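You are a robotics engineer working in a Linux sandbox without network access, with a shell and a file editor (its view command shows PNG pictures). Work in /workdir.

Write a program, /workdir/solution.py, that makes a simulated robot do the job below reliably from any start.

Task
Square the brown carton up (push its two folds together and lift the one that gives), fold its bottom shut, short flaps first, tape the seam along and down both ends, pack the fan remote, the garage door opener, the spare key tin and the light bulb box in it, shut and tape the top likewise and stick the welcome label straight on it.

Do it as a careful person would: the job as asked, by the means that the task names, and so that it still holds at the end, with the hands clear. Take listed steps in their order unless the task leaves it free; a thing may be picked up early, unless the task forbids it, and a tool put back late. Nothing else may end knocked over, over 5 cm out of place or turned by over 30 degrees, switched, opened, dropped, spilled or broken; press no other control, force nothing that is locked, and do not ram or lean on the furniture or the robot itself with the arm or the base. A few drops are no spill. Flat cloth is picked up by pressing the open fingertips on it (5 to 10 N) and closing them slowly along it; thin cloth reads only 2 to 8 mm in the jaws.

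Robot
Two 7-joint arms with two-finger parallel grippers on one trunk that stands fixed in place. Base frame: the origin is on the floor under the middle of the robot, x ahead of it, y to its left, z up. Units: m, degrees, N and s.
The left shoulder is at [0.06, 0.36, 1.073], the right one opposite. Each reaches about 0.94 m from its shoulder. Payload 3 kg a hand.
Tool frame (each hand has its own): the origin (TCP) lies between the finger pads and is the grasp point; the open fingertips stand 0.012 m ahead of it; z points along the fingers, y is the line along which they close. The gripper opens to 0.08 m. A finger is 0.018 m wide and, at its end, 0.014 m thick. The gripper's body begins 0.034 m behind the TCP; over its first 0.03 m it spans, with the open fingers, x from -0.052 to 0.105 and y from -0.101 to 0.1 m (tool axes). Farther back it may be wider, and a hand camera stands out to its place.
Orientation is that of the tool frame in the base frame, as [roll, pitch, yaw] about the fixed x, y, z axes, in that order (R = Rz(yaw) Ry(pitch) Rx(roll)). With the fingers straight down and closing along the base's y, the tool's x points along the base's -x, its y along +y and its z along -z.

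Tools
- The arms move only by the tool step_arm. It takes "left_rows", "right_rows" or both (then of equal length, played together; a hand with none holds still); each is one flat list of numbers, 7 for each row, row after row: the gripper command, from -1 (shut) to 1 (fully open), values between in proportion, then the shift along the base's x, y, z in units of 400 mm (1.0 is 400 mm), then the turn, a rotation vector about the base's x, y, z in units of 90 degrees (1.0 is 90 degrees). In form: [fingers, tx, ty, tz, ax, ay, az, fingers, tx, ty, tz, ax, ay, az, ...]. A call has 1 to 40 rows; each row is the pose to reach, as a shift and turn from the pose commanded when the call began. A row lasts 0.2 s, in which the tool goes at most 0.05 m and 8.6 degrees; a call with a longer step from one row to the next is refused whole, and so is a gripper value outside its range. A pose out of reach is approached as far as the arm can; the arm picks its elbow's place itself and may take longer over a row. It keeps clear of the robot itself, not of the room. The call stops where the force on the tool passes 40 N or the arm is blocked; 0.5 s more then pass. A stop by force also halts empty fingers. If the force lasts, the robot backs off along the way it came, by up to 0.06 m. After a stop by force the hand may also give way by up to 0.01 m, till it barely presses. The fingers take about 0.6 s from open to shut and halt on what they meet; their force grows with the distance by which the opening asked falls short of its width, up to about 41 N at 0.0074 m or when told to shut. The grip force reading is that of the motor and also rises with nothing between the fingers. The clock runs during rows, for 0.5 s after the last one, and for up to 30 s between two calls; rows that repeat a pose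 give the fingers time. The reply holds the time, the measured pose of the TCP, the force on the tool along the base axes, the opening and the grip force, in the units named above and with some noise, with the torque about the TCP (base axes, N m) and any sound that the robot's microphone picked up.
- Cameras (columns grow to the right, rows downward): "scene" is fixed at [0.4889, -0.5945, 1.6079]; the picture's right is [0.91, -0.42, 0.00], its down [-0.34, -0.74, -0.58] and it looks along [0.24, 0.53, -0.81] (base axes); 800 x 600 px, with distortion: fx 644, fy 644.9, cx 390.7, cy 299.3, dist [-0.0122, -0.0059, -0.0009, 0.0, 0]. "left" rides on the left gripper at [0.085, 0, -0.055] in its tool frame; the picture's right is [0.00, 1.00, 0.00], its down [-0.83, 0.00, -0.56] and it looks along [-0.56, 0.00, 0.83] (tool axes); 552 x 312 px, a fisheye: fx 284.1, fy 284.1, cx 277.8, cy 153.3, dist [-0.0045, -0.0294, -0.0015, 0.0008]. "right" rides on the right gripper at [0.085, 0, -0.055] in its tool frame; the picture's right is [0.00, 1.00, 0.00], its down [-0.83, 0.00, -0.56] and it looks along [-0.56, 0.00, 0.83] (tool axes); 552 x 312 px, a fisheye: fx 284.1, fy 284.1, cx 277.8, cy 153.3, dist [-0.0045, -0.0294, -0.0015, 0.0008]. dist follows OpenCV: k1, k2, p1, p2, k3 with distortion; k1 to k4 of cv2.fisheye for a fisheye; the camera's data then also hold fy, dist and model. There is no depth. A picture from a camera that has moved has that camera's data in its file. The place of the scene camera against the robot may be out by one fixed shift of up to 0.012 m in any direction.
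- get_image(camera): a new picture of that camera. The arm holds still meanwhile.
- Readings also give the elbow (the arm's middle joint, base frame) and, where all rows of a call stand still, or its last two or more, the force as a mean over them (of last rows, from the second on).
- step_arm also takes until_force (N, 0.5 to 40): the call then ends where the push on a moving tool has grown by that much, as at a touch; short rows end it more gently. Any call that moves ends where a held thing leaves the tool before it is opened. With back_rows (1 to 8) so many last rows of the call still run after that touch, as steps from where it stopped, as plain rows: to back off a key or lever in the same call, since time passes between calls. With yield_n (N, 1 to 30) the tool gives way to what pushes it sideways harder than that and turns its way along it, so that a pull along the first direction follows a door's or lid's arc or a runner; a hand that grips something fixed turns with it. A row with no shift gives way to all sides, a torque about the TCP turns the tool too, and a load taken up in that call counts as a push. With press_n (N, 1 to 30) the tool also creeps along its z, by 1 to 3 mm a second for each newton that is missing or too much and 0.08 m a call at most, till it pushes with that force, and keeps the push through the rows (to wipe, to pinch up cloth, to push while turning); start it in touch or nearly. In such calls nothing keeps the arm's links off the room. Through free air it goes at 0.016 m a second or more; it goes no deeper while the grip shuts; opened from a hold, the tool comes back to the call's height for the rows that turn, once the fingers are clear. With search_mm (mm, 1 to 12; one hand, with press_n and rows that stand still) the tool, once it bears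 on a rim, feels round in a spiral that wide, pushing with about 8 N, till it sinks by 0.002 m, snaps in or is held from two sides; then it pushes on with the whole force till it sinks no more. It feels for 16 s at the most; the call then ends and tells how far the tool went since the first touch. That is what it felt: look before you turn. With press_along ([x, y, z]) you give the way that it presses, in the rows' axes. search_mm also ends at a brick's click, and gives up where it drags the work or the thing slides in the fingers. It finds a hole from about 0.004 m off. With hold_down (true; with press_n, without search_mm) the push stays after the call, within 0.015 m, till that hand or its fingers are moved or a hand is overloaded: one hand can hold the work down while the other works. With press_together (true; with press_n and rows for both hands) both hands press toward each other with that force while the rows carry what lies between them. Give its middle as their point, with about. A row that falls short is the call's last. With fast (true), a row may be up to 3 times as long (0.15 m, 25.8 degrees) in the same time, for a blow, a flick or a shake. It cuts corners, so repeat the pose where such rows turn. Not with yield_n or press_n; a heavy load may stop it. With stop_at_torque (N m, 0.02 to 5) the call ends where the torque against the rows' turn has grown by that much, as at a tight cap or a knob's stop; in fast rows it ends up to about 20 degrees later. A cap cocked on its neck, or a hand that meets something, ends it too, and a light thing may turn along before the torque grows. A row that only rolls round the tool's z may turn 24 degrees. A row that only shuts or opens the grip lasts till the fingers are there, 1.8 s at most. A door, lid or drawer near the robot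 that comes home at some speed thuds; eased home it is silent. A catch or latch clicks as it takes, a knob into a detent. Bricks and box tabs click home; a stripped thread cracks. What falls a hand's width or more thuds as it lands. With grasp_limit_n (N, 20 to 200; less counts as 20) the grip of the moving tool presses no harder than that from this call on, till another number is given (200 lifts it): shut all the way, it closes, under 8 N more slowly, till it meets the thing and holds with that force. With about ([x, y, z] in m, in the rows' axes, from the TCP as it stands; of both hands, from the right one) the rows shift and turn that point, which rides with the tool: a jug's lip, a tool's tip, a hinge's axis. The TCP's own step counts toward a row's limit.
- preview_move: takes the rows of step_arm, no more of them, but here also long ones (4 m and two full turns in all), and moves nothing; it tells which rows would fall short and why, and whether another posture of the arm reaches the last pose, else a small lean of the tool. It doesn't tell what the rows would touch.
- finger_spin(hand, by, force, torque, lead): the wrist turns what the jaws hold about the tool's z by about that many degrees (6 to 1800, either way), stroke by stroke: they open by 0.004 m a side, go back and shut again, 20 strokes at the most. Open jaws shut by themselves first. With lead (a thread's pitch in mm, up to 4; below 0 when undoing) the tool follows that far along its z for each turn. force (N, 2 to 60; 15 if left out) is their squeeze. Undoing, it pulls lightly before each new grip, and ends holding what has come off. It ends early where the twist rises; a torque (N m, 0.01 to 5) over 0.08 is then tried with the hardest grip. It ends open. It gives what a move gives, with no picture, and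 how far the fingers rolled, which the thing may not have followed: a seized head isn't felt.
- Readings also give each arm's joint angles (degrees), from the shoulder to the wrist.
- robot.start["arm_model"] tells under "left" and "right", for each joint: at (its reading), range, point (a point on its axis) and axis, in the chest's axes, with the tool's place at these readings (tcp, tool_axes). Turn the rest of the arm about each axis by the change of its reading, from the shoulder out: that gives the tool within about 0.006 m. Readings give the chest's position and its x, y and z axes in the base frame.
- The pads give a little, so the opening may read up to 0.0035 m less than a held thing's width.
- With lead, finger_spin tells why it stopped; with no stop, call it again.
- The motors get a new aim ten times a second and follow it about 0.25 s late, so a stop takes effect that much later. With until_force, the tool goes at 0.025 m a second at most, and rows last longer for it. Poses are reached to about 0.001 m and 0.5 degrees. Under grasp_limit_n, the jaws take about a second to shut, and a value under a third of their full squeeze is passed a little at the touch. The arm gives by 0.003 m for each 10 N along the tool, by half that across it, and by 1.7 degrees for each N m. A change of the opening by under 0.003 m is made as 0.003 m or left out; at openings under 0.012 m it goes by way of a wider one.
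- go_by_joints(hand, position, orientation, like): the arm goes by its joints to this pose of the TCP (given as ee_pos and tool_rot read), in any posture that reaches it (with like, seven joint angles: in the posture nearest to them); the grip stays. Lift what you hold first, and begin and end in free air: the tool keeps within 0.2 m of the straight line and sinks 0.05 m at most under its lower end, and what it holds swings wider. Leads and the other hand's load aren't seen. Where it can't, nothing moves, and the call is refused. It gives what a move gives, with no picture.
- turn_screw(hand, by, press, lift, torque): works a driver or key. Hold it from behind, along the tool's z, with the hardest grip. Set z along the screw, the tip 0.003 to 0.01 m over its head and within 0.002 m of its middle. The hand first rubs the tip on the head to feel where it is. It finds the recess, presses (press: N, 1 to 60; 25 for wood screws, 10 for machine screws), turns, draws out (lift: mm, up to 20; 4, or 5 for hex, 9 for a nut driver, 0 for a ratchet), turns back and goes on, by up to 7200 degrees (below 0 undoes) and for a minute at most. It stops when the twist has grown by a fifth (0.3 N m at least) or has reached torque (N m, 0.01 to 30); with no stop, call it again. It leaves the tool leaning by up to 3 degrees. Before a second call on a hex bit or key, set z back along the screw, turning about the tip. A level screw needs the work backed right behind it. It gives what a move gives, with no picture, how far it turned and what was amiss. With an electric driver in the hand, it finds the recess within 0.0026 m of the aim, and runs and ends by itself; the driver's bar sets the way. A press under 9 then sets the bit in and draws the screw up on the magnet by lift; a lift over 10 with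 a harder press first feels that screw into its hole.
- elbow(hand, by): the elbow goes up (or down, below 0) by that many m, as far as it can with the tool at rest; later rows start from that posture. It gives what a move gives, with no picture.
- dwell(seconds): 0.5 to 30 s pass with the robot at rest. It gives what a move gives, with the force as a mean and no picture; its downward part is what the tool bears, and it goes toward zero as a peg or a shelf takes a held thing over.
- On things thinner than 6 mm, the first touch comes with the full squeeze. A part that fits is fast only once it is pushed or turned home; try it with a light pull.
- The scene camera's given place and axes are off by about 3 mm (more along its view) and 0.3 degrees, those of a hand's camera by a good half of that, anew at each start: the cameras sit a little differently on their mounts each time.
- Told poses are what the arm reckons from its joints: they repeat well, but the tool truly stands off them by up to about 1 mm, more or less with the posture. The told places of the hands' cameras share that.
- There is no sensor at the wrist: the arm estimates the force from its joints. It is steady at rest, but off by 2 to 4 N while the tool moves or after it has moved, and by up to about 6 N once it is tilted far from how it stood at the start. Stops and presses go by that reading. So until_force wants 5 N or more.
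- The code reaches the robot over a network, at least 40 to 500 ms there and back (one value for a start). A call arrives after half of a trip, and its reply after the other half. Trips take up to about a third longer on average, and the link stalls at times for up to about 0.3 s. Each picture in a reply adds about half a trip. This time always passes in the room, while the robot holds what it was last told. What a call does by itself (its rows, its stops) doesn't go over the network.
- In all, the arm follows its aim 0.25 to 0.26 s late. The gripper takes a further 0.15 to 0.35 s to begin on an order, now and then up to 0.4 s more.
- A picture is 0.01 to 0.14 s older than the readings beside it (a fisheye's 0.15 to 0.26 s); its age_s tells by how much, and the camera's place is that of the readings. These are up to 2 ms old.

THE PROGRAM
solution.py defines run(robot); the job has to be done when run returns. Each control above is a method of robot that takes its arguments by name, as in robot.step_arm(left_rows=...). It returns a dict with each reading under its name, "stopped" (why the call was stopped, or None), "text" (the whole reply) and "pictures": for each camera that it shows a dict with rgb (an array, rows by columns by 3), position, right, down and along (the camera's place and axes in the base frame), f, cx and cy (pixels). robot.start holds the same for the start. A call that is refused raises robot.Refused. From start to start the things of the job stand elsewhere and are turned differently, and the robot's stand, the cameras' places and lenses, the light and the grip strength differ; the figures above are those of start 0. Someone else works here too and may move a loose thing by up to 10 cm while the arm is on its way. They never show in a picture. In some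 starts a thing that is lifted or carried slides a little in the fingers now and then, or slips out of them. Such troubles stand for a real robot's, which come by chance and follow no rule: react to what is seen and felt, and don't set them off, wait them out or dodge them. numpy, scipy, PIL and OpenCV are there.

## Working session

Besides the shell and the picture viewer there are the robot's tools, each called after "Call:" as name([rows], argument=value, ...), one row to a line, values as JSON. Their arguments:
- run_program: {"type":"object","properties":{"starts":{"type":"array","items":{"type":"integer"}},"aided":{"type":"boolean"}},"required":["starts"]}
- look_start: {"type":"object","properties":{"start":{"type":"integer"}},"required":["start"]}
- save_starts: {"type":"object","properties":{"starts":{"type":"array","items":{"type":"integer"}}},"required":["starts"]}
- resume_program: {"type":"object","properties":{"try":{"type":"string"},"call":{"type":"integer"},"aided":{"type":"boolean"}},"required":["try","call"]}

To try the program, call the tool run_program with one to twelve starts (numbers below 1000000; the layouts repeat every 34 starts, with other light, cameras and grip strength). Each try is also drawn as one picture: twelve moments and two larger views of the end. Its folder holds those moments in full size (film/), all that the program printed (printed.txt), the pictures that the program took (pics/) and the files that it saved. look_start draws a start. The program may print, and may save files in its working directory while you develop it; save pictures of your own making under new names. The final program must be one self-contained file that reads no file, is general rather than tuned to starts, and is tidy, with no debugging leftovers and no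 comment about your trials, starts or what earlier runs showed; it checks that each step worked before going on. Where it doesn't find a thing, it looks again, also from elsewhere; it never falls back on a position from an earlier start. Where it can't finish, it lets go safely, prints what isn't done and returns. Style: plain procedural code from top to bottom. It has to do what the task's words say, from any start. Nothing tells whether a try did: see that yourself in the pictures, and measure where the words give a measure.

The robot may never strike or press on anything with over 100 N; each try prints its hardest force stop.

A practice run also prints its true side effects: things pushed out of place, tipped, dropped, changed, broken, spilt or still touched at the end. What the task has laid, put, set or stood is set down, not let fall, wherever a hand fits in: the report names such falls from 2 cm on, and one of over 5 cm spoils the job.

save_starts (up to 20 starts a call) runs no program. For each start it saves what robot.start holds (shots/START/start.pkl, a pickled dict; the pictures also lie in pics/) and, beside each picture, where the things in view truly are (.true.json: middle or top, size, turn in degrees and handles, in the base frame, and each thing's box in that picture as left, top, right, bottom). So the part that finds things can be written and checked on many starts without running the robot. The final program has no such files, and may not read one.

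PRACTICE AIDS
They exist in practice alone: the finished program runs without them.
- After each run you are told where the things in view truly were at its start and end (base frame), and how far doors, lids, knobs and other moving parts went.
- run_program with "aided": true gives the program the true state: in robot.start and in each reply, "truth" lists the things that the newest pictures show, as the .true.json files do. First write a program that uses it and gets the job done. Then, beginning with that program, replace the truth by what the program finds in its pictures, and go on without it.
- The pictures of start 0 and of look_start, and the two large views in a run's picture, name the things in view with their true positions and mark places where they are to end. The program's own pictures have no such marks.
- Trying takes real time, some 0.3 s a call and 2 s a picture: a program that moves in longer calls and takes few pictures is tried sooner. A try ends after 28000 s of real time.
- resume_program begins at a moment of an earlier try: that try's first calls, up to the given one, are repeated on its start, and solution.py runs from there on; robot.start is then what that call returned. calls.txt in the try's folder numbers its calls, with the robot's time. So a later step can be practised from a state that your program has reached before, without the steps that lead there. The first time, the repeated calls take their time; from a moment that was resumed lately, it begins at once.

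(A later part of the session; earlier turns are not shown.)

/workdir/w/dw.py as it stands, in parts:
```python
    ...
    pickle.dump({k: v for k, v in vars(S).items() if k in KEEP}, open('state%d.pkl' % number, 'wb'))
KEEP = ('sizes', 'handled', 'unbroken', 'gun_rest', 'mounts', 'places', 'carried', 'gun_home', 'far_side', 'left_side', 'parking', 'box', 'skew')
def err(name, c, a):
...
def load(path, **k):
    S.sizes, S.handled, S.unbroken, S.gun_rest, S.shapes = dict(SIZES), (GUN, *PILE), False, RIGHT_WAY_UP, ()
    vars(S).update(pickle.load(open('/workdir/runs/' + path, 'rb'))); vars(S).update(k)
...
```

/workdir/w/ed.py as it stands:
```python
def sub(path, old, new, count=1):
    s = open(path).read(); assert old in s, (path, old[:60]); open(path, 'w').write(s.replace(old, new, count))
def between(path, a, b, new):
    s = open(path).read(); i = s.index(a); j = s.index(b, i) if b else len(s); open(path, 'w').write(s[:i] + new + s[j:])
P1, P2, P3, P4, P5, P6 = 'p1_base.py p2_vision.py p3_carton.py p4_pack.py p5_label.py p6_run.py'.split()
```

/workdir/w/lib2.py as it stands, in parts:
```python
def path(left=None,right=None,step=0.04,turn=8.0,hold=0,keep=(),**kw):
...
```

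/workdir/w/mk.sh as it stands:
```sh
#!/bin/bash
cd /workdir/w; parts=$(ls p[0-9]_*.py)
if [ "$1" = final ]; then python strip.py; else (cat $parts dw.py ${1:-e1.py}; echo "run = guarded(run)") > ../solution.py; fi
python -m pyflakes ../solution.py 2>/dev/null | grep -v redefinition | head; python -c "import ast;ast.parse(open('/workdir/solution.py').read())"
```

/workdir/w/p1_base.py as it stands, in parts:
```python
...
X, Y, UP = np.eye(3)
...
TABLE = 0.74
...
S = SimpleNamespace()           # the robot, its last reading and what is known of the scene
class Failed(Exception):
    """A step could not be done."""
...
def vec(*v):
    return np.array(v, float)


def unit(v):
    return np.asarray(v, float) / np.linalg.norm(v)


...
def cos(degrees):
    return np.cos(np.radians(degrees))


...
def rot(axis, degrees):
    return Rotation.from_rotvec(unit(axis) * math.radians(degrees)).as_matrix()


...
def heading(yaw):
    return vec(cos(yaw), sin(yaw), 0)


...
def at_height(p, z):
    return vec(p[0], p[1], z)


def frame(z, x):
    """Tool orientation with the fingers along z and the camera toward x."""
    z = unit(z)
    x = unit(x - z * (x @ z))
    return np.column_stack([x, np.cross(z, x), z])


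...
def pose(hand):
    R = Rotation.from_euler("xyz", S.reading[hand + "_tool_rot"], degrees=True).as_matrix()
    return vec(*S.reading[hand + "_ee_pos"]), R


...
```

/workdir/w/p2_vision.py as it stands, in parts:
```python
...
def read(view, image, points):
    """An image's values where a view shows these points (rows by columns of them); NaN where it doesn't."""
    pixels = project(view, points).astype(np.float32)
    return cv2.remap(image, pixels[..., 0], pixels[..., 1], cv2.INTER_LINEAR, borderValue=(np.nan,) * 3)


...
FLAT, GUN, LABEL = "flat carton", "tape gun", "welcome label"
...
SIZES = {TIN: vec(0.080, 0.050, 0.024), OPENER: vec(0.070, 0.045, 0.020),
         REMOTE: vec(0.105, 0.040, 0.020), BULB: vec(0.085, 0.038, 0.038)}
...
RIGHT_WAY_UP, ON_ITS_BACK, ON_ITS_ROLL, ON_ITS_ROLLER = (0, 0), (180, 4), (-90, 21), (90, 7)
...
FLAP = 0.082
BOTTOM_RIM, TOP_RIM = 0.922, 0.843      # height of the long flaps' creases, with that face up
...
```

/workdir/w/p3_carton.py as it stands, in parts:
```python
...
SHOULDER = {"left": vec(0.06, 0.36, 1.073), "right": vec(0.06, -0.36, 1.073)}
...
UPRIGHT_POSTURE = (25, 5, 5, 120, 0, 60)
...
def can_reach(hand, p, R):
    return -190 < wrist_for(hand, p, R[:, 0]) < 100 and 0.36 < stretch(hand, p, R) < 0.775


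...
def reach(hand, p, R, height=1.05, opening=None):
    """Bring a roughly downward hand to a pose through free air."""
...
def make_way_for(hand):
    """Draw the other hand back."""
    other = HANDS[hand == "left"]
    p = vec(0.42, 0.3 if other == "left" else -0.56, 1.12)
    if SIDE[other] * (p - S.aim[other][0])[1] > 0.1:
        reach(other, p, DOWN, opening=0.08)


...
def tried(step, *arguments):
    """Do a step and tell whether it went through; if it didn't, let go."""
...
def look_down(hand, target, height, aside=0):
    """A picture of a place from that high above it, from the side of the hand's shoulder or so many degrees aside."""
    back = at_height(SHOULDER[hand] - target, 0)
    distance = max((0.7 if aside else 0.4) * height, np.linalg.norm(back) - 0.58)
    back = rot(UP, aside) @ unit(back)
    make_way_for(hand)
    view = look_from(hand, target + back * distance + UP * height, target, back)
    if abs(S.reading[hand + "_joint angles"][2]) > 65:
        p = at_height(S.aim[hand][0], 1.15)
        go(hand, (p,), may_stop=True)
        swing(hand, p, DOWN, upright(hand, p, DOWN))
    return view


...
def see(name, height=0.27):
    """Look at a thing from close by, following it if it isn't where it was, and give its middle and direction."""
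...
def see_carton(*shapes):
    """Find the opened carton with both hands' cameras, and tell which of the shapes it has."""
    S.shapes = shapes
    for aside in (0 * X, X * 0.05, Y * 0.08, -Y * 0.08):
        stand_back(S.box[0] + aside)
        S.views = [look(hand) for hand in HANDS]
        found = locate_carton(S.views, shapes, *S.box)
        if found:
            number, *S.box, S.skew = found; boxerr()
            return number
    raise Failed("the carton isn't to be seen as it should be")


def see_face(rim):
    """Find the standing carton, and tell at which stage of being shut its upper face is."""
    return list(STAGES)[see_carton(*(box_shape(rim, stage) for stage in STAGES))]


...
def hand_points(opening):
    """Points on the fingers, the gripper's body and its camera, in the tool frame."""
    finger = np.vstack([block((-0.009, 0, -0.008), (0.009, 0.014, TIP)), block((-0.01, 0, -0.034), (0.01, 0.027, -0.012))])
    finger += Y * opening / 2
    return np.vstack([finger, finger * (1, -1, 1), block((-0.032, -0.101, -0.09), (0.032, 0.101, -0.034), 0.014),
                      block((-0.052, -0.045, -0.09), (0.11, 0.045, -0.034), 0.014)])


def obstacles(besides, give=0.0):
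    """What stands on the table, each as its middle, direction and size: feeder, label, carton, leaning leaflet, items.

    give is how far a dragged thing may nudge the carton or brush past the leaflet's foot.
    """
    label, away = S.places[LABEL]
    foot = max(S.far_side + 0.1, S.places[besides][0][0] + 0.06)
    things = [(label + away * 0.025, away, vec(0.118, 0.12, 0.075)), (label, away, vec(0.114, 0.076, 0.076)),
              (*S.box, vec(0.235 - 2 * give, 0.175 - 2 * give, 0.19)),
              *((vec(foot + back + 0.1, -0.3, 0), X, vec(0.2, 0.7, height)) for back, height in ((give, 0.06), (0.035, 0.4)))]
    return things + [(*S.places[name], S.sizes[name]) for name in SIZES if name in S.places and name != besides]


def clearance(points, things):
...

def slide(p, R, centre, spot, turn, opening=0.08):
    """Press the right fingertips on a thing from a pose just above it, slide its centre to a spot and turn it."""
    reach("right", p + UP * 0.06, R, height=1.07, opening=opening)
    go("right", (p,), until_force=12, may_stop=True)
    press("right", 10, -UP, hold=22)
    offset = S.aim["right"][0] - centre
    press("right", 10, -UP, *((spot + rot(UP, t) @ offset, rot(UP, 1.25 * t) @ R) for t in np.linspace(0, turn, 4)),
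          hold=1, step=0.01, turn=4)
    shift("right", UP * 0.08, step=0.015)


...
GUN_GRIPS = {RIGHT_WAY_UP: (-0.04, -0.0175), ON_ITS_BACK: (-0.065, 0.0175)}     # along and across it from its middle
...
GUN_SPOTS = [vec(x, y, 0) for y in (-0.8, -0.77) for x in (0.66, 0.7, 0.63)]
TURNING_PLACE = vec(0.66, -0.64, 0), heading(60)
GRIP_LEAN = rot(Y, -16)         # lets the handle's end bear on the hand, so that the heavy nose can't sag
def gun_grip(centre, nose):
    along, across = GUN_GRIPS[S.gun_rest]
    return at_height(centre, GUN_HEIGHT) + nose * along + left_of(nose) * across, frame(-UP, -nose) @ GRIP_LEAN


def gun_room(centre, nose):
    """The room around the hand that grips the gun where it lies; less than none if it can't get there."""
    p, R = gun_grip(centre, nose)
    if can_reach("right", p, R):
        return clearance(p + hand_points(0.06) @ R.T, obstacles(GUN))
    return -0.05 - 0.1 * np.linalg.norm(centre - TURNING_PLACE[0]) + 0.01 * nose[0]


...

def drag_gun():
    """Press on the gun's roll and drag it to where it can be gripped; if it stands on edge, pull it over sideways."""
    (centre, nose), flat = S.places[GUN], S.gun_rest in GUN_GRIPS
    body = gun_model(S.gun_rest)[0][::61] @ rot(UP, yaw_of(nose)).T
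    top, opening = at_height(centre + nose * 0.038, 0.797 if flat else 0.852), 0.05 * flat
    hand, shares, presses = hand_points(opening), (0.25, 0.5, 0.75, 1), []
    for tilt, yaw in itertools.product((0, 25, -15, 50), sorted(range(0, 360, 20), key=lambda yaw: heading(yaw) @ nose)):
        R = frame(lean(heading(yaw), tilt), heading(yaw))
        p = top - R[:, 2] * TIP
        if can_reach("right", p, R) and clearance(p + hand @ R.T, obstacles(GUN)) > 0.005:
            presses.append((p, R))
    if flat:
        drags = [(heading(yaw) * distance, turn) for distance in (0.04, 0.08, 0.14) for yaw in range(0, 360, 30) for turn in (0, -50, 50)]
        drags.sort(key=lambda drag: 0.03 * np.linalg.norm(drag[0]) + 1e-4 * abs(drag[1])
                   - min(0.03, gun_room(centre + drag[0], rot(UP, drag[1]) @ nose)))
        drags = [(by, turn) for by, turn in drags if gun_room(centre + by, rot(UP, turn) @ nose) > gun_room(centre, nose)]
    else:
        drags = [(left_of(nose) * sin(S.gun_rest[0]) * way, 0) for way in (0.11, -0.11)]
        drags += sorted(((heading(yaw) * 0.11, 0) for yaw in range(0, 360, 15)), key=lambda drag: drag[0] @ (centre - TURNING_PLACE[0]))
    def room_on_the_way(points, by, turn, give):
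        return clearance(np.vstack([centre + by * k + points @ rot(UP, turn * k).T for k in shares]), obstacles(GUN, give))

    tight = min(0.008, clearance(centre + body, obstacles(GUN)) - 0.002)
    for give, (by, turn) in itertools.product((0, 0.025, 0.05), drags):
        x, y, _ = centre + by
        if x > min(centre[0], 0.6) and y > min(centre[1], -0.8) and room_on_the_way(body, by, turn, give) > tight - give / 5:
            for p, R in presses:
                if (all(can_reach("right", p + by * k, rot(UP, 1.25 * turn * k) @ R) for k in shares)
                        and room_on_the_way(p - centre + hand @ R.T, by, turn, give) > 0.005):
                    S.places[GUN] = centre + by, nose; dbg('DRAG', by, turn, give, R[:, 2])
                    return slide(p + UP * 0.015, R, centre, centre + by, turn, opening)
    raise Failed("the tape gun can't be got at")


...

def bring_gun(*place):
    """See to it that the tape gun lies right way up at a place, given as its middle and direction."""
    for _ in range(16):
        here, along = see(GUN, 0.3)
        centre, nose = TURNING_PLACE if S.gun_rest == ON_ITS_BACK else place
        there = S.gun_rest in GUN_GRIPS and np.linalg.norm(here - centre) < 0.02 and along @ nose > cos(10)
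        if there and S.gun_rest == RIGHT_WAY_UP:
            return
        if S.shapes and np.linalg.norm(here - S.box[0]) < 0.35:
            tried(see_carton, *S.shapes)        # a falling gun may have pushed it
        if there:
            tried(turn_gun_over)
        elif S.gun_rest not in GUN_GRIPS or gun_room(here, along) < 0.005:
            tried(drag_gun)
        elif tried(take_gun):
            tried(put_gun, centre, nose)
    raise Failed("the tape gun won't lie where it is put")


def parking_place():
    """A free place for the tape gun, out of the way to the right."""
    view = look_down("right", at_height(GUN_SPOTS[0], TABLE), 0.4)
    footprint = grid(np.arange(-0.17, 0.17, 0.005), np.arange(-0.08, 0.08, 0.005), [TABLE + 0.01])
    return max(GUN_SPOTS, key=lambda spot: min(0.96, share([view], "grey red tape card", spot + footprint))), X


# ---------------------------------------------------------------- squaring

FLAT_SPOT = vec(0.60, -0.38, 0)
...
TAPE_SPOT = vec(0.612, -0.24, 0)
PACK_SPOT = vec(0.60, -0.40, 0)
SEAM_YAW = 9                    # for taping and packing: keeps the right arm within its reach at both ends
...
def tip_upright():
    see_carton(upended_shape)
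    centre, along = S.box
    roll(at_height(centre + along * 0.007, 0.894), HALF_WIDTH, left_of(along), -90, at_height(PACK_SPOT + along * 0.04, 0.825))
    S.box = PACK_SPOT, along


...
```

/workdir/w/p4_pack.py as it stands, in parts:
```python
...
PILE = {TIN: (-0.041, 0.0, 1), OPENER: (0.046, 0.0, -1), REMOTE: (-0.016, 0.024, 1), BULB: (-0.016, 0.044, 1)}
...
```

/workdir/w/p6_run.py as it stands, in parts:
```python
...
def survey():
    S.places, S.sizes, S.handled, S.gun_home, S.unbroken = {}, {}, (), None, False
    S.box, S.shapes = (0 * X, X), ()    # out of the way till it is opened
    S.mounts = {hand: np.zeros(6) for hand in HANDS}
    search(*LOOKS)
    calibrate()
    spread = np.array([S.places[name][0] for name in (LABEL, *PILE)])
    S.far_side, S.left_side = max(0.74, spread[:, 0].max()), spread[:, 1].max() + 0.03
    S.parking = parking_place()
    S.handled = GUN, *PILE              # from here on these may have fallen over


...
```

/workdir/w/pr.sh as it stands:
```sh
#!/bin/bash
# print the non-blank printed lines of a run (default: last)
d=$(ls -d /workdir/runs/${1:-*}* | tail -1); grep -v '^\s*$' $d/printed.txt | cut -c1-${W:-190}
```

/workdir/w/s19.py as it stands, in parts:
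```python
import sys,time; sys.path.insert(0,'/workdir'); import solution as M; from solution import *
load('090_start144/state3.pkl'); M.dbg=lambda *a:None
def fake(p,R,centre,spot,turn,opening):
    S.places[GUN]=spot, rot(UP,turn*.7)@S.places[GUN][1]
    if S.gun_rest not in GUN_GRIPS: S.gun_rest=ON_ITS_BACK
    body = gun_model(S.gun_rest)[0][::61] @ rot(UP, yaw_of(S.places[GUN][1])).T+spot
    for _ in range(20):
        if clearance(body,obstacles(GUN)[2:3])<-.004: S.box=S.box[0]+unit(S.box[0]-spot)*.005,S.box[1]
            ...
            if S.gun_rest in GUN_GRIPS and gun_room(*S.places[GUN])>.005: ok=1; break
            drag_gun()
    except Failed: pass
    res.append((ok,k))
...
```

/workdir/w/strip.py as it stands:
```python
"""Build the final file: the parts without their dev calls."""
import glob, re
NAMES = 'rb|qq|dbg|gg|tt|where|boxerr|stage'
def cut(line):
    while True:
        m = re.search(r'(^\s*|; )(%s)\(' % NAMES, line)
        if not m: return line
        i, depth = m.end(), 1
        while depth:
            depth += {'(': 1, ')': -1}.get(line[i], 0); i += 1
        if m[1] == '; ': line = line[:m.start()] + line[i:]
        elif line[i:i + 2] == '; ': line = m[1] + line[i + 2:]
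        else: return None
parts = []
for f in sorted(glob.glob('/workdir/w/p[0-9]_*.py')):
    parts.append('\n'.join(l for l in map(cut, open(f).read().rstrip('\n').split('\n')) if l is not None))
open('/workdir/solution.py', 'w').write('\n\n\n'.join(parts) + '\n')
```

```bash
cd /workdir/w; cat > /tmp/e.py <<'E'
from ed import *
between(P3, "def bring_gun(", "def parking_place", '''def bring_gun(*place):
    """See to it that the tape gun lies right way up at a place, given as its middle and direction.

    If it has fallen behind the carton, that is slid aside till the gun is out.
    """
    for _ in range(16):
        here, along = see(GUN, 0.3)
        if S.rim and np.linalg.norm(here - S.box[0]) < 0.35 and np.linalg.norm(here - place[0]) > 0.02:
            tried(see_face, S.rim)
        crowded = S.box[0][1] < PACK_SPOT[1]
        centre, nose = S.parking if crowded else TURNING_PLACE if S.gun_rest == ON_ITS_BACK else place
        there = S.gun_rest in GUN_GRIPS and np.linalg.norm(here - centre) < 0.02 and along @ nose > cos(10)
        if there and crowded:
            tried(see_face, S.rim) and tried(slide_box, S.rim, TAPE_SPOT, SEAM_YAW)
        elif there and S.gun_rest == RIGHT_WAY_UP:
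            return
        elif there:
            tried(turn_gun_over)
        elif S.gun_rest in GUN_GRIPS and gun_room(here, along) > 0.005:
            tried(take_gun) and tried(put_gun, centre, nose)
        elif drag := plan_drag():
            tried(slide, *drag)
        elif S.rim:
            tried(slide_box, S.rim, vec(0.6, -0.48 if here[1] > -0.31 and not crowded else -0.14, 0), 0)
    raise Failed("the tape gun won't lie where it is put")


''')
sub(P3, '''def drag_gun():
    """Press on the gun's roll and drag it to where it can be gripped; if it stands on edge, pull it over sideways."""''',
 '''def plan_drag():
    """How to slide the gun by its roll toward where it can be gripped, or to pull it over if it stands on edge; or None."""''')
sub(P3, """                    return slide(p + UP * 0.015, R, centre, centre + by, turn, opening)
    raise Failed("the tape gun can't be got at")
""", """                    return p + UP * 0.015, R, centre, centre + by, turn, opening
""")
sub(P3, "    S.shapes = shapes\n", "")
sub(P3, """being shut its upper face is.\"\"\"
""", """being shut its upper face is.\"\"\"
    S.rim = rim
""")
sub(P6, "S.box, S.shapes = (0 * X, X), ()    #", "S.box, S.rim = (0 * X, X), None     #")
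sub('dw.py', "S.shapes = dict(SIZES), (GUN, *PILE), False, RIGHT_WAY_UP, ()", "S.rim = dict(SIZES), (GUN, *PILE), False, RIGHT_WAY_UP, None")
E
PYTHONPATH=. python /tmp/e.py; ./mk.sh
python - <<'E'
s=open('s19.py').read()
s=s.replace("            drag_gun()\n","""            d=plan_drag()
            if d: fake(*d)
            else: S.box=vec(.6,-.48 if S.places[GUN][0][1]>-.31 and S.box[0][1]>-.4 else -.14,0),X
""")
open('s19.py','w').write(s)
E
for i in 1 2; do timeout 550 python s19.py $i 70 > /tmp/o$i.txt & done; wait; cat /tmp/o[1-2].txt
```

```text
1.0 [18 28 15  6  2  0  1]
1.0 [14 33 14  5  3  0  0  1]
```

```bash
cd /workdir/w; (cat e_drop.py; echo "SLIDE=0; STATE='090_start144/state3.pkl'; DROPS=[(4,1),(4,.75),(4,.25),(5,.6),(3,.8),(2,.45),(2,.65),(2,1)]") > e1.py; ./mk.sh; cat > gs.sh <<'E'
#!/bin/bash
W=200 ./pr.sh $1 | grep -E "=====|fallen|FAILED|STOP|SHORT|DRAG|locate tape gun sure (0.[6-9]|1)" | grep -v "as much as" | grep -vE "fallen \[0.[0-4][0-9 ] 0.[0-4][0-9 ] 0.[0-4][0-9 ] 0.[0-4]" | sed -E 's/tape gun //; s/F\[[^]]*\]//; s/^ +//; s/err \[[^]]*\] [-0-9.]+//; s/([0-9]\.[0-9]{2})[0-9]+/\1/g; s/ +/ /g; s/fallen \[[^]]*\]/F/; s/locate sure [0-9.]+/L/; s/z0.76 tilt (0|176)//; s/=====//; s/ stage creased/BOX/' | cut -c1-90| uniq | head -${N:-90} | tr '\n' ';' | sed 's/ drop/\n\0/g'
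E
```

```text
(no output)
```

Call:
resume_program(try="090_start144", call=127, aided=true)

```text
start 144: the program ran to its end; ended at 869 s after 289 calls; force stops 0; side effects: none; picture: runs/105_start144/film.png
truly, at the start (base frame, m): brown carton middle [0.619, -0.122, 0.742], turned -75.0 degrees; fan remote middle [0.628, 0.153, 0.75], turned -2.0 degrees; brown carton inside top [0.576, -0.134, 0.823], turned -75.0 degrees; garage door opener middle [0.51, 0.198, 0.75], turned 69.0 degrees; spare key tin middle [0.556, 0.056, 0.752], turned -43.0 degrees; light bulb box middle [0.713, 0.216, 0.759], turned -176.0 degrees; welcome label middle [0.759, 0.098, 0.815], turned -85.0 degrees; brown carton left bottom flap middle [0.527, -0.116, 0.748], turned to 0.0 degrees (shut 90.0, open 0.0); brown carton front bottom flap middle [0.531, -0.146, 0.742], turned to 0.0 degrees (shut 90.0, open 0.0); brown carton left wall middle [0.611, -0.093, 0.748], turned to 2.0 degrees (shut 90.0, open 0.0); label feeder middle [0.785, 0.1, 0.777], turned -85.0 degrees; brown carton back bottom flap middle [0.573, -0.301, 0.751], turned to 0.0 degrees (shut 90.0, open 0.0); brown carton back wall middle [0.661, -0.277, 0.751], turned to 178.0 degrees (shut 90.0, open 0.0); brown carton left top flap middle [0.696, -0.07, 0.748], turned to 0.0 degrees (shut 90.0, open 0.0); brown carton right bottom flap middle [0.585, -0.329, 0.745], turned to -0.0 degrees (shut 90.0, open 0.0); brown carton front top flap middle [0.707, -0.098, 0.742], turned to 0.0 degrees (shut 90.0, open 0.0)
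truly, at the end (base frame, m): brown carton middle [0.607, -0.558, 0.871], turned 8.0 degrees; fan remote middle [0.628, 0.153, 0.75], turned -2.0 degrees; garage door opener middle [0.51, 0.198, 0.75], turned 69.0 degrees; spare key tin middle [0.556, 0.056, 0.752], turned -43.0 degrees; light bulb box middle [0.713, 0.216, 0.759], turned -176.0 degrees; welcome label middle [0.759, 0.098, 0.815], turned -85.0 degrees; brown carton back bottom flap middle [0.589, -0.423, 0.953], turned to 41.5 degrees (shut 90.0, open 0.0); brown carton left bottom flap middle [0.526, -0.487, 0.918], turned to 90.1 degrees (shut 90.0, open 0.0); brown carton back wall middle [0.585, -0.396, 0.871], turned to 90.2 degrees (shut 90.0, open 0.0); brown carton right bottom flap middle [0.667, -0.468, 0.918], turned to 89.7 degrees (shut 90.0, open 0.0); brown carton front bottom flap middle [0.603, -0.532, 0.953], turned to 40.9 degrees (shut 90.0, open 0.0); brown carton left wall middle [0.485, -0.492, 0.871], turned to 89.8 degrees (shut 90.0, open 0.0); brown carton back top flap middle [0.585, -0.396, 0.78], turned to 0.4 degrees (shut 90.0, open 0.0); brown carton left top flap middle [0.485, -0.492, 0.784], turned to 0.0 degrees (shut 90.0, open 0.0); red tape gun middle [0.668, -0.199, 0.767], turned -26.0 degrees
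truly, parts that move: brown carton left bottom flap turns from 90 (shut) to 0 (open) degrees: 0 at the start, 0 to 90.3 on the way, 90.1 at the end; brown carton front bottom flap turns from 90 (shut) to 0 (open) degrees: 0 at the start, 0 to 67.3 on the way, 40.9 at the end; brown carton left wall turns from 90 (shut) to 0 (open) degrees: 2 at the start, 2 to 89.8 on the way, 89.8 at the end; brown carton back bottom flap turns from 90 (shut) to 0 (open) degrees: 0 at the start, 0 to 73 on the way, 41.5 at the end; brown carton back wall turns from 90 (shut) to 0 (open) degrees: 178 at the start, 90.2 to 178 on the way, 90.2 at the end; brown carton left top flap turns from 90 (shut) to 0 (open) degrees: 0 at the start, 0 to 0 on the way, 0 at the end; brown carton right bottom flap turns from 90 (shut) to 0 (open) degrees: -0 at the start, -0 to 89.8 on the way, 89.7 at the end; brown carton front top flap turns from 90 (shut) to 0 (open) degrees: 0 at the start, 0 to 0.8 on the way, 0.3 at the end
, 2] [103, -86, -61, 129, -82, 100, 52]
FAILED Failed("the tape gun won't lie where it is put") ['run:1862', 'bring_gun:1038']
 t869 |l [0.457, -0.25, 1.192] F[-1.5, -0.4, -0.8] w0.08 |r [0.568, -0.324, 1.14] F[0.8, 2.0, -0.2] w0.08
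  q [42, 22, 19, 77, -8, 65, 2] [102, -80, -59, 126, -76, 98, 51]
```

```bash
cd /workdir/w; N=130 ./gs.sh 105
```

```text
L [ 0.65 -0.80] 0.1 ;
 drop 4 1 t298 6;F [ 0.82 -0.19] -84 (180, 4) ;F [ 0.82 -0.19] -90 (180, 4) ;F [ 0.82 -0.19] -84 (180, 4) ;DRAG [-0.12 -0.07 0. ] 0 0 [ 0.58 -0.49 -0.64];F [ 0.74 -0.23] -90 (180, 4) ;DRAG [-0.06 0.04 0. ] 50 0 [-0. 0. -1.];SHORT t407 |l [0.46, -0.25, 1.19] w0.08 |r [0.64, -0.41, 1.11] F[-0.6, 0.7, -0.3] w0.04;F [ 0.66 -0.19] -24 (180, 4) ;SHORT t456 |l [0.45, -0.25, 1.19] w0.08 |r [0.55, -0.35, 1.11] F[0.4, 0.3, 1.0] w0.06;SHORT t459 |l [0.45, -0.25, 1.19] w0.08 |r [0.56, -0.32, 1.10] F[1.0, 0.8, 0.6] w0.06;SHORT t459 |l [0.45, -0.25, 1.19] w0.08 |r [0.56, -0.32, 1.10] F[0.6, 1.2, 0.6] w0.06;FAILED Failed('a move of the right hand ended early (out of reach)') ['take_gun:947', 'rea;F [ 0.66 -0.19] -24 (180, 4) ;SHORT t488 |l [0.45, -0.25, 1.19] w0.08 |r [0.55, -0.35, 1.11] F[0.1, 0.4, 0.6] w0.06;SHORT t491 |l [0.45, -0.25, 1.19] w0.08 |r [0.56, -0.32, 1.10] F[-0.4, 0.5, 1.2] w0.06;SHORT t492 |l [0.45, -0.25, 1.19] w0.08 |r [0.56, -0.32, 1.10] F[-0.4, 0.4, 1.2] w0.06;FAILED Failed('a move of the right hand ended early (out of reach)') ['take_gun:947', 'rea;F [ 0.66 -0.19] -24 (180, 4) ;SHORT t521 |l [0.45, -0.25, 1.19] w0.08 |r [0.55, -0.35, 1.11] F[1.3, 1.3, 0.6] w0.06;SHORT t524 |l [0.45, -0.25, 1.19] w0.08 |r [0.56, -0.32, 1.10] F[0.9, 0.2, 0.5] w0.06;SHORT t525 |l [0.45, -0.25, 1.19] w0.08 |r [0.56, -0.32, 1.10] F[0.6, 0.1, 1.0] w0.06;FAILED Failed('a move of the right hand ended early (out of reach)') ['take_gun:947', 'rea;F [ 0.66 -0.19] -24 (180, 4) ;SHORT t554 |l [0.45, -0.25, 1.19] w0.08 |r [0.55, -0.35, 1.11] F[0.8, 1.3, 1.3] w0.06;SHORT t557 |l [0.45, -0.25, 1.19] w0.08 |r [0.56, -0.32, 1.10] F[1.0, 1.1, 0.4] w0.06;SHORT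 t558 |l [0.45, -0.25, 1.19] w0.08 |r [0.56, -0.32, 1.10] F[0.8, 1.6, 0.3] w0.06;FAILED Failed('a move of the right hand ended early (out of reach)') ['take_gun:947', 'rea;F [ 0.66 -0.19] -24 (180, 4) ;SHORT t587 |l [0.45, -0.25, 1.19] w0.08 |r [0.55, -0.35, 1.11] F[1.1, 2.0, 1.3] w0.06;SHORT t591 |l [0.45, -0.24, 1.19] w0.08 |r [0.56, -0.32, 1.10] F[1.3, 0.0, 0.9] w0.06;SHORT t592 |l [0.45, -0.25, 1.19] w0.08 |r [0.56, -0.32, 1.10] F[1.5, 0.0, 0.7] w0.06;FAILED Failed('a move of the right hand ended early (out of reach)') ['take_gun:947', 'rea;F [ 0.66 -0.19] -24 (180, 4) ;SHORT t623 |l [0.45, -0.25, 1.19] w0.08 |r [0.55, -0.35, 1.11] F[1.3, 1.0, 1.2] w0.06;SHORT t626 |l [0.45, -0.25, 1.19] w0.08 |r [0.56, -0.32, 1.10] F[0.7, 0.8, 1.1] w0.06;SHORT t627 |l [0.45, -0.25, 1.19] w0.08 |r [0.56, -0.32, 1.10] F[1.0, 0.2, 1.1] w0.06;FAILED Failed('a move of the right hand ended early (out of reach)') ['take_gun:947', 'rea;F [ 0.66 -0.19] -24 (180, 4) ;SHORT t656 |l [0.45, -0.25, 1.19] w0.08 |r [0.55, -0.35, 1.11] F[1.6, 0.2, 1.3] w0.06;SHORT t659 |l [0.45, -0.25, 1.19] w0.08 |r [0.56, -0.32, 1.10] F[0.5, 0.1, 1.8] w0.06;SHORT t660 |l [0.45, -0.25, 1.19] w0.08 |r [0.56, -0.32, 1.10] F[0.6, 0.4, 1.7] w0.06;FAILED Failed('a move of the right hand ended early (out of reach)') ['take_gun:947', 'rea;F [ 0.66 -0.19] -24 (180, 4) ;SHORT t689 |l [0.45, -0.25, 1.19] w0.08 |r [0.55, -0.35, 1.11] F[-0.7, 1.2, 0.7] w0.06;SHORT t692 |l [0.45, -0.25, 1.19] w0.08 |r [0.56, -0.32, 1.10] F[0.4, 0.4, 1.1] w0.06;SHORT t693 |l [0.45, -0.25, 1.19] w0.08 |r [0.56, -0.32, 1.10] F[0.4, 0.4, 1.2] w0.06;FAILED Failed('a move of the right hand ended early (out of reach)') ['take_gun:947', 'rea;F [ 0.66 -0.19] -24 (180, 4) ;SHORT t722 |l [0.45, -0.24, 1.19] w0.08 |r [0.55, -0.35, 1.11] F[-0.3, 1.7, 1.3] w0.06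;SHORT t725 |l [0.45, -0.25, 1.19] w0.08 |r [0.56, -0.32, 1.10] F[0.8, 0.5, -0.1] w0.06;SHORT t726 |l [0.45, -0.25, 1.19] w0.08 |r [0.56, -0.32, 1.10] F[1.1, 0.2, 0.0] w0.06;FAILED Failed('a move of the right hand ended early (out of reach)') ['take_gun:947', 'rea;F [ 0.66 -0.19] -24 (180, 4) ;SHORT t756 |l [0.45, -0.25, 1.19] w0.08 |r [0.55, -0.35, 1.11] F[-0.8, 1.4, 1.3] w0.06;SHORT t760 |l [0.45, -0.25, 1.19] w0.08 |r [0.56, -0.32, 1.10] F[-0.4, 1.3, 0.7] w0.06;SHORT t761 |l [0.45, -0.25, 1.19] w0.08 |r [0.56, -0.32, 1.10] F[0.0, 1.4, 0.9] w0.06;FAILED Failed('a move of the right hand ended early (out of reach)') ['take_gun:947', 'rea;F [ 0.66 -0.19] -24 (180, 4) ;SHORT t791 |l [0.45, -0.25, 1.19] w0.08 |r [0.55, -0.35, 1.11] F[1.1, 0.8, 0.6] w0.06;SHORT t795 |l [0.45, -0.24, 1.19] w0.08 |r [0.56, -0.32, 1.10] F[-0.1, 0.5, 1.2] w0.06;SHORT t796 |l [0.45, -0.25, 1.19] w0.08 |r [0.56, -0.32, 1.10] F[-0.2, 0.7, 0.7] w0.06;FAILED Failed('a move of the right hand ended early (out of reach)') ['take_gun:947', 'rea;F [ 0.66 -0.19] -24 (180, 4) ;SHORT t827 |l [0.45, -0.25, 1.19] w0.08 |r [0.55, -0.35, 1.11] F[-0.8, -0.6, 0.1] w0.06;SHORT t831 |l [0.45, -0.25, 1.19] w0.08 |r [0.56, -0.32, 1.10] F[-0.3, -0.2, -0.3] w0.06;SHORT t832 |l [0.45, -0.25, 1.19] w0.08 |r [0.56, -0.32, 1.10] F[-0.4, -0.4, -0.2] w0.06;FAILED Failed('a move of the right hand ended early (out of reach)') ['take_gun:947', 'rea;F [ 0.66 -0.19] -24 (180, 4) ;SHORT t862 |l [0.45, -0.25, 1.19] w0.08 |r [0.55, -0.35, 1.11] F[0.6, 2.0, 0.9] w0.06;SHORT t865 |l [0.45, -0.24, 1.19] w0.08 |r [0.56, -0.32, 1.10] F[-0.1, 1.9, 0.3] w0.06;SHORT t866 |l [0.45, -0.24, 1.19] w0.08 |r [0.56, -0.32, 1.10] F[0.0, 1.8, 0.2] w0.06;FAILED Failed('a move of the right hand ended early (out of reach)') ['take_gun:947', 'rea;FAILED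 Failed("the won't lie where it is put") ['run:1862', 'bring_gun:1038'];
```

```bash
cd /workdir/w; cat > /tmp/e.py <<'E'
from ed import *
sub(P3, """    if abs(S.reading[hand + "_joint angles"][2]) > 65:
""", """    if np.abs(vec(*S.reading[hand + "_joint angles"][:6]) - UPRIGHT_POSTURE).max() > 75:
""")
sub(P3, """            tried(see_face, S.rim)
        crowded""", """            tried(see_face, S.rim)
            make_way_for("right")
        crowded""")
sub(P3, """    reach("right", p + UP * 0.06, R, height=1.07, opening=opening)
""", """    make_way_for("right")
    reach("right", p + UP * 0.06, R, height=1.07, opening=opening)
""")
E
PYTHONPATH=. python /tmp/e.py; ./mk.sh; sed -i 's/s\/F\\\[\[^\]\]\*\\\]\/\/;/s\/F\\[[^]]*\\]\/\/g; s\/(SHORT t[0-9]+).*\/\\1\/;/' gs.sh; cat gs.sh | cut -c150-330
```

```text
[0-9 ] 0.[0-4][0-9 ] 0.[0-4][0-9 ] 0.[0-4]" | sed -E 's/tape gun //; s/F\[[^]]*\]//g; s/(SHORT t[0-9]+).*/\1/; s/^ +//; s/err \[[^]]*\] [-0-9.]+//; s/([0-9]\.[0-9]{2})[0-9]+/\1/g; s
```

Call:
resume_program(try="090_start144", call=127, aided=true)

```text
start 144: the program ran to its end; ended at 1858 s after 673 calls; force stops 0; side effects: none; picture: runs/106_start144/film.png
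truly, at the start (base frame, m): brown carton middle [0.619, -0.122, 0.742], turned -75.0 degrees; fan remote middle [0.628, 0.153, 0.75], turned -2.0 degrees; brown carton inside top [0.576, -0.134, 0.823], turned -75.0 degrees; garage door opener middle [0.51, 0.198, 0.75], turned 69.0 degrees; spare key tin middle [0.556, 0.056, 0.752], turned -43.0 degrees; light bulb box middle [0.713, 0.216, 0.759], turned -176.0 degrees; welcome label middle [0.759, 0.098, 0.815], turned -85.0 degrees; brown carton left bottom flap middle [0.527, -0.116, 0.748], turned to 0.0 degrees (shut 90.0, open 0.0); brown carton front bottom flap middle [0.531, -0.146, 0.742], turned to 0.0 degrees (shut 90.0, open 0.0); brown carton left wall middle [0.611, -0.093, 0.748], turned to 2.0 degrees (shut 90.0, open 0.0); label feeder middle [0.785, 0.1, 0.777], turned -85.0 degrees; brown carton back bottom flap middle [0.573, -0.301, 0.751], turned to 0.0 degrees (shut 90.0, open 0.0); brown carton back wall middle [0.661, -0.277, 0.751], turned to 178.0 degrees (shut 90.0, open 0.0); brown carton left top flap middle [0.696, -0.07, 0.748], turned to 0.0 degrees (shut 90.0, open 0.0); brown carton right bottom flap middle [0.585, -0.329, 0.745], turned to -0.0 degrees (shut 90.0, open 0.0); brown carton front top flap middle [0.707, -0.098, 0.742], turned to 0.0 degrees (shut 90.0, open 0.0)
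truly, at the end (base frame, m): brown carton middle [0.643, -0.323, 0.871], turned 14.0 degrees; fan remote middle [0.628, 0.153, 0.75], turned -2.0 degrees; brown carton inside top [0.623, -0.243, 0.916], turned 14.0 degrees; garage door opener middle [0.51, 0.198, 0.75], turned 69.0 degrees; spare key tin middle [0.556, 0.056, 0.752], turned -43.0 degrees; light bulb box middle [0.713, 0.216, 0.759], turned -176.0 degrees; welcome label middle [0.759, 0.098, 0.815], turned -85.0 degrees; brown carton right bottom flap middle [0.694, -0.223, 0.919], turned to 89.5 degrees (shut 90.0, open 0.0); brown carton right wall middle [0.734, -0.215, 0.871], turned to 87.6 degrees (shut 90.0, open 0.0); brown carton back bottom flap middle [0.617, -0.194, 0.947], turned to 52.8 degrees (shut 90.0, open 0.0); brown carton front bottom flap middle [0.635, -0.291, 0.946], turned to 53.3 degrees (shut 90.0, open 0.0); carton leaflet middle [1.038, -0.275, 0.873], turned -95.0 degrees; red tape gun middle [0.888, -0.158, 0.767], turned -102.0 degrees; brown carton back wall middle [0.609, -0.163, 0.871], turned to 92.4 degrees (shut 90.0, open 0.0); brown carton right top flap middle [0.734, -0.215, 0.784], turned to -0.2 degrees (shut 90.0, open 0.0); brown carton left bottom flap middle [0.557, -0.262, 0.918], turned to 89.9 degrees (shut 90.0, open 0.0)
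truly, parts that move: brown carton left bottom flap turns from 90 (shut) to 0 (open) degrees: 0 at the start, 0 to 99.2 on the way, 89.9 at the end; brown carton front bottom flap turns from 90 (shut) to 0 (open) degrees: 0 at the start, 0 to 90.6 on the way, 53.3 at the end; brown carton left wall turns from 90 (shut) to 0 (open) degrees: 2 at the start, 2 to 92.3 on the way, 87.6 at the end; brown carton back bottom flap turns from 90 (shut) to 0 (open) degrees: 0 at the start, 0 to 90.3 on the way, 52.8 at the end; brown carton back wall turns from 90 (shut) to 0 (open) degrees: 178 at the start, 87.7 to 178 on the way, 92.4 at the end; brown carton left top flap turns from 90 (shut) to 0 (open) degrees: 0 at the start, 0 to 0.7 on the way, 0.6 at the end; brown carton right bottom flap turns from 90 (shut) to 0 (open) degrees: -0 at the start, -0 to 92.9 on the way, 89.5 at the end; brown carton front top flap turns from 90 (shut) to 0 (open) degrees: 0 at the start, -0.5 to 13.6 on the way, 0.5 at the end
ight forearm leant on something, up to 5 N
FAILED Failed("the tape gun won't lie where it is put") ['run:1864', 'bring_gun:1040']
 t1858 |l [0.42, 0.3, 1.14] F[-1.3, -0.2, -3.2] w0.08 |r [0.88, -0.192, 1.137] F[-0.1, 1.5, 0.2] w0.07
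  q [12, -35, -2, 142, -1, 73, 10] [15, 44, -4, 52, -4, 58, -166]
```

```bash
cd /workdir/w; N=110 ./gs.sh 106
```

```text
L [ 0.66 -0.80 ] 0.1 ;
 drop 4 1 t299 6;F [ 0.86 -0.15] -6 (180, 4) ;F [ 0.87 -0.08] -96 (180, 4) ;DRAG [-0. -0.14 0. ] 0 0 [ 0.42 0. -0.90];STOP stopped in row 2 (right hand): the arm was blocked (forearm on something outside); th;STOP stopped in row 4 (right hand): the arm was blocked (forearm on something outside); th;FAILED Failed('a move of the right hand ended early (stopped in row 4 (right hand): the ar;F [ 0.82 -0.03] -138 (-90, 21) ;F [ 0.87 -0.08] -96 (180, 4) ;DRAG [-0. -0.14 0. ] 0 0.02 [ 0.42 0. -0.90];STOP stopped in row 2 (right hand): the arm was blocked (forearm on something outside); th;STOP stopped in row 4 (right hand): the arm was blocked (forearm on something outside); th;FAILED Failed('a move of the right hand ended early (stopped in row 4 (right hand): the ar;F [ 0.84 -0.06] -120 (-90, 21) ;F [ 0.86 -0.08] -102 (180, 4) ;F [ 0.87 -0.08] -96 (180, 4) ;DRAG [-0. -0.08 0. ] 0 0.02 [ 0.39 0.14 -0.90];STOP stopped in row 8 (right hand): the arm was blocked (hand on something outside); the c;FAILED Failed('a move of the right hand ended early (stopped in row 8 (right hand): the ar;F [ 0.83 -0.03] -132 (90, 7) ;F [ 0.86 -0.08] -102 (180, 4) ;F [ 0.87 -0.08] -96 (180, 4) ;DRAG [-0.07 -0.12 0. ] 0 0 [ 0.42 0. -0.90];F [ 0.80 -0.19] -96 (180, 4) ;DRAG [-0.14 0. 0. ] 50 0 [-0. 0. -1.];F [ 0.65 -0.20] -36 (180, 4) ;F [ 0.66 -0.8 ] 0 (180, 4) ;F [ 0.66 -0.64] 60 (180, 4) ;L [ 0.63 -0.61] 60.4 ;L [ 0.66 -0.80] 0.1 ; stage shut [ 0.60 -0.24 0. ] 3; stage shut [ 0.61 -0.24 0. ] 5;
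 drop 4 0.75 t766 196;F [ 0.83 -0.23 ] -78 (180, 4) ;F [ 0.83 -0.22 ] -78 (180, 4) ;DRAG [-0. -0.14 0. ] 0 0 [ 0.42 0. -0.90];STOP stopped in row 2 (right hand): the arm was blocked (forearm on something outside); th;STOP stopped in row 4 (right hand): the arm was blocked (forearm on something outside); th;FAILED Failed('a move of the right hand ended early (stopped in row 4 (right hand): the ar;F [ 0.83 -0.23 ] -78 (180, 4) ;DRAG [-0. -0.14 0. ] 0 0 [ 0.42 0. -0.90];STOP stopped in row 2 (right hand): the arm was blocked (forearm on something outside); th;STOP stopped in row 4 (right hand): the arm was blocked (forearm on something outside); th;FAILED Failed('a move of the right hand ended early (stopped in row 4 (right hand): the ar;F [ 0.83 -0.22 ] -78 (180, 4) ;DRAG [-0. -0.14 0. ] 0 0 [ 0.42 0. -0.90];STOP stopped in row 2 (right hand): the arm was blocked (forearm on something outside); th;STOP stopped in row 4 (right hand): the arm was blocked (forearm on something outside); th;FAILED Failed('a move of the right hand ended early (stopped in row 4 (right hand): the ar;F [ 0.83 -0.23 ] -78 (180, 4) ;DRAG [-0.04 -0.06 0. ] 0 0 [ 0.19 0.16 -0.96];F [ 0.80 -0.29] -78 (180, 4) ;DRAG [-0. -0.04 0. ] 0 0 [-0. 0. -1.];F [ 0.80 -0.33] -78 (180, 4) ;DRAG [-0.07 -0.12 0. ] 0 0 [-0. 0. -1.];F [ 0.73 -0.44] -78 (180, 4) ;STOP stopped in row 2 (right hand): the arm was blocked (forearm on something outside); th;FAILED Failed('a move of the right hand ended early (stopped in row 2 (right hand): the ar;F [ 0.73 -0.44] -78 (180, 4) ;F [ 0.66 -0.64] 60 (180, 4) ;L [ 0.63 -0.61] 59.3 ;L [ 0.66 -0.80] 0.3 ; stage shut [ 0.60 -0.18 0. ] 27; stage shut [ 0.61 -0.23 0. ] 20; stage shut [ 0.61 -0.24 0. ] 16;
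 drop 4 0.25 t1232 388;F [ 0.77 -0.25] -12 (90, 7) ;F [ 0.88 -0.15] -102 (180, 4) ;DRAG [-0. -0.14 0. ] 0 0 [ 0.42 0. -0.90];STOP stopped in row 2 (right hand): the arm was blocked (forearm on something outside); th;STOP stopped in row 4 (right hand): the arm was blocked (forearm on something outside); th;FAILED Failed('a move of the right hand ended early (stopped in row 4 (right hand): the ar;F [ 0.88 -0.15] -102 (180, 4) ;DRAG [-0. -0.14 0. ] 0 0 [ 0.42 0. -0.90];STOP stopped in row 2 (right hand): the arm was blocked (forearm on something outside); th;FAILED Failed('a move of the right hand ended early (stopped in row 2 (right hand): the ar;F [ 0.88 -0.16] -102 (180, 4) ;F [ 0.88 -0.15] -102 (180, 4) ;DRAG [-0. -0.14 0. ] 0 0 [ 0.42 0. -0.90];STOP stopped in row 2 (right hand): the arm was blocked (forearm on something outside); th;FAILED Failed('a move of the right hand ended early (stopped in row 2 (right hand): the ar;F [ 0.88 -0.15] -102 (180, 4) ;DRAG [-0. -0.14 0. ] 0 0 [ 0.42 0. -0.90];STOP stopped in row 3 (right hand): the arm was blocked (forearm on something outside); th;FAILED Failed('a move of the right hand ended early (stopped in row 3 (right hand): the ar;F [ 0.88 -0.16] -102 (180, 4) ;F [ 0.88 -0.15] -102 (180, 4) ;DRAG [-0. -0.14 0. ] 0 0 [ 0.42 0. -0.90];STOP stopped in row 3 (right hand): the arm was blocked (forearm on something outside); th;FAILED Failed('a move of the right hand ended early (stopped in row 3 (right hand): the ar;F [ 0.88 -0.15] -102 (180, 4) ;DRAG [-0. -0.14 0. ] 0 0 [ 0.42 0. -0.90];STOP stopped in row 2 (right hand): the arm was blocked (forearm on something outside); th;FAILED Failed('a move of the right hand ended early (stopped in row 2 (right hand): the ar;F [ 0.88 -0.15] -102 (180, 4) ;DRAG [-0. -0.14 0. ] 0 0 [ 0.42 0.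 -0.90];STOP stopped in row 3 (right hand): the arm was blocked (forearm on something outside); th;FAILED Failed('a move of the right hand ended early (stopped in row 3 (right hand): the ar;F [ 0.88 -0.15] -102 (180, 4) ;DRAG [-0. -0.14 0. ] 0 0 [ 0.42 0. -0.90];STOP stopped in row 3 (right hand): the arm was blocked (forearm on something outside); th;FAILED Failed('a move of the right hand ended early (stopped in row 3 (right hand): the ar;F [ 0.88 -0.15] -102 (180, 4) ;DRAG [-0. -0.14 0. ] 0 0 [ 0.42 0. -0.90];STOP stopped in row 3 (right hand): the arm was blocked (forearm on something outside); th;FAILED Failed('a move of the right hand ended early (stopped in row 3 (right hand): the ar;F [ 0.88 -0.15] -102 (180, 4) ;DRAG [-0. -0.14 0. ] 0 0 [ 0.42 0. -0.90];STOP stopped in row 3 (right hand): the arm was blocked (forearm on something outside); th;
```

```bash
cd /workdir/w; cat > /tmp/e.py <<'E'
from ed import *
sub(P3, "0.175 - 2 * give, 0.19)),", "0.175 - 2 * give, (S.rim or TABLE) + FLAP - TABLE)),")
sub(P3, '''def slide(p, R,''', '''def arm_room(p, R):
    """The room between the carton and the right wrist and forearm, with the hand at a pose."""
    back = unit(at_height(SHOULDER["right"] - p, 0))
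    wrist = p - R[:, 2] * 0.21 + frame(R[:, 2], back)[:, 0] * 0.088
    return clearance(wrist + np.outer((-0.08, 0, 0.08, 0.16, 0.24), back + UP * 0.2), obstacles(GUN)[2:3]) - 0.08


def slide(p, R,''')
sub(P3, "        return clearance(p + hand_points(0.06) @ R.T, obstacles(GUN))\n", "        return min(clearance(p + hand_points(0.06) @ R.T, obstacles(GUN)), arm_room(p, R))\n")
sub(P3, """        if can_reach("right", p, R) and clearance(p + hand @ R.T, obstacles(GUN)) > 0.005:
""", """        if can_reach("right", p, R) and min(clearance(p + hand @ R.T, obstacles(GUN)), arm_room(p, R)) > 0.005:
""")
sub(P3, """                if (all(can_reach("right", p + by * k, rot(UP, 1.25 * turn * k) @ R) for k in shares)
""", """                way = [(p + by * k, rot(UP, 1.25 * turn * k) @ R) for k in shares]
                if (all(can_reach("right", *at) and arm_room(*at) > 0 for at in way)
""")
sub(P3, """            tried(slide_box, S.rim, vec(0.6, -0.48 if here[1] > -0.31 and not crowded else -0.14, 0), 0)
""", """            spots = [spot for spot in ASIDE_SPOTS if np.linalg.norm(spot - S.box[0]) > 0.04]
            tried(slide_box, S.rim, max(spots, key=lambda spot: np.linalg.norm(spot - here)), 0)
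""")
sub(P3, "TURNING_PLACE = vec", "ASIDE_SPOTS = vec(0.6, -0.14, 0), vec(0.6, -0.51, 0)     # for the carton, while a gun behind it is fetched\nTURNING_PLACE = vec")
sub(P3, """at_height(PACK_SPOT + along * 0.04, 0.825))
    S.box = PACK_SPOT, along
""", """at_height(PACK_SPOT + along * 0.04, 0.825))
    S.box, S.rim = (PACK_SPOT, along), TOP_RIM
""")
sub('dw.py', "KEEP = ('sizes',", "KEEP = ('rim', 'sizes',")
sub('s19.py', "S.box=vec(.6,-.48 if S.places[GUN][0][1]>-.31 and S.box[0][1]>-.4 else -.14,0),X", "S.box=max([s for s in ASIDE_SPOTS if np.linalg.norm(s-S.box[0])>.04],key=lambda s:np.linalg.norm(s-S.places[GUN][0])),X")
sub('s19.py', "M.dbg=lambda *a:None", "M.dbg=lambda *a:None; S.rim=BOTTOM_RIM")
E
PYTHONPATH=. python /tmp/e.py; ./mk.sh; for i in 1 2; do timeout 550 python s19.py $i 70 > /tmp/o$i.txt & done; wait; cat /tmp/o[1-2].txt
python - <<'E'
import sys; sys.path.insert(0,'/workdir'); from solution import *
load('090_start144/state3.pkl'); S.rim=BOTTOM_RIM; S.box=TAPE_SPOT,heading(9)
for c,a in [((.66,-.8),0),((.66,-.77),0),((.66,-.64),60),((.73,-.44),-78),((.6,-.5),0),((.6,-.45),0)]:
    S.places[GUN]=vec(*c,0),heading(a); print(c,a,round(gun_room(*S.places[GUN]),3), round(arm_room(*gun_grip(*S.places[GUN])),3))
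E
```

```text
1.0 [17 27 18  7  1]
1.0 [12 34 15  6  2  0  1]
(0.66, -0.8) 0 0.227 0.25
(0.66, -0.77) 0 0.219 0.237
(0.66, -0.64) 60 0.124 0.209
(0.73, -0.44) -78 -0.084 -0.084
(0.6, -0.5) 0 0.072 0.09
(0.6, -0.45) 0 0.022 0.041
```

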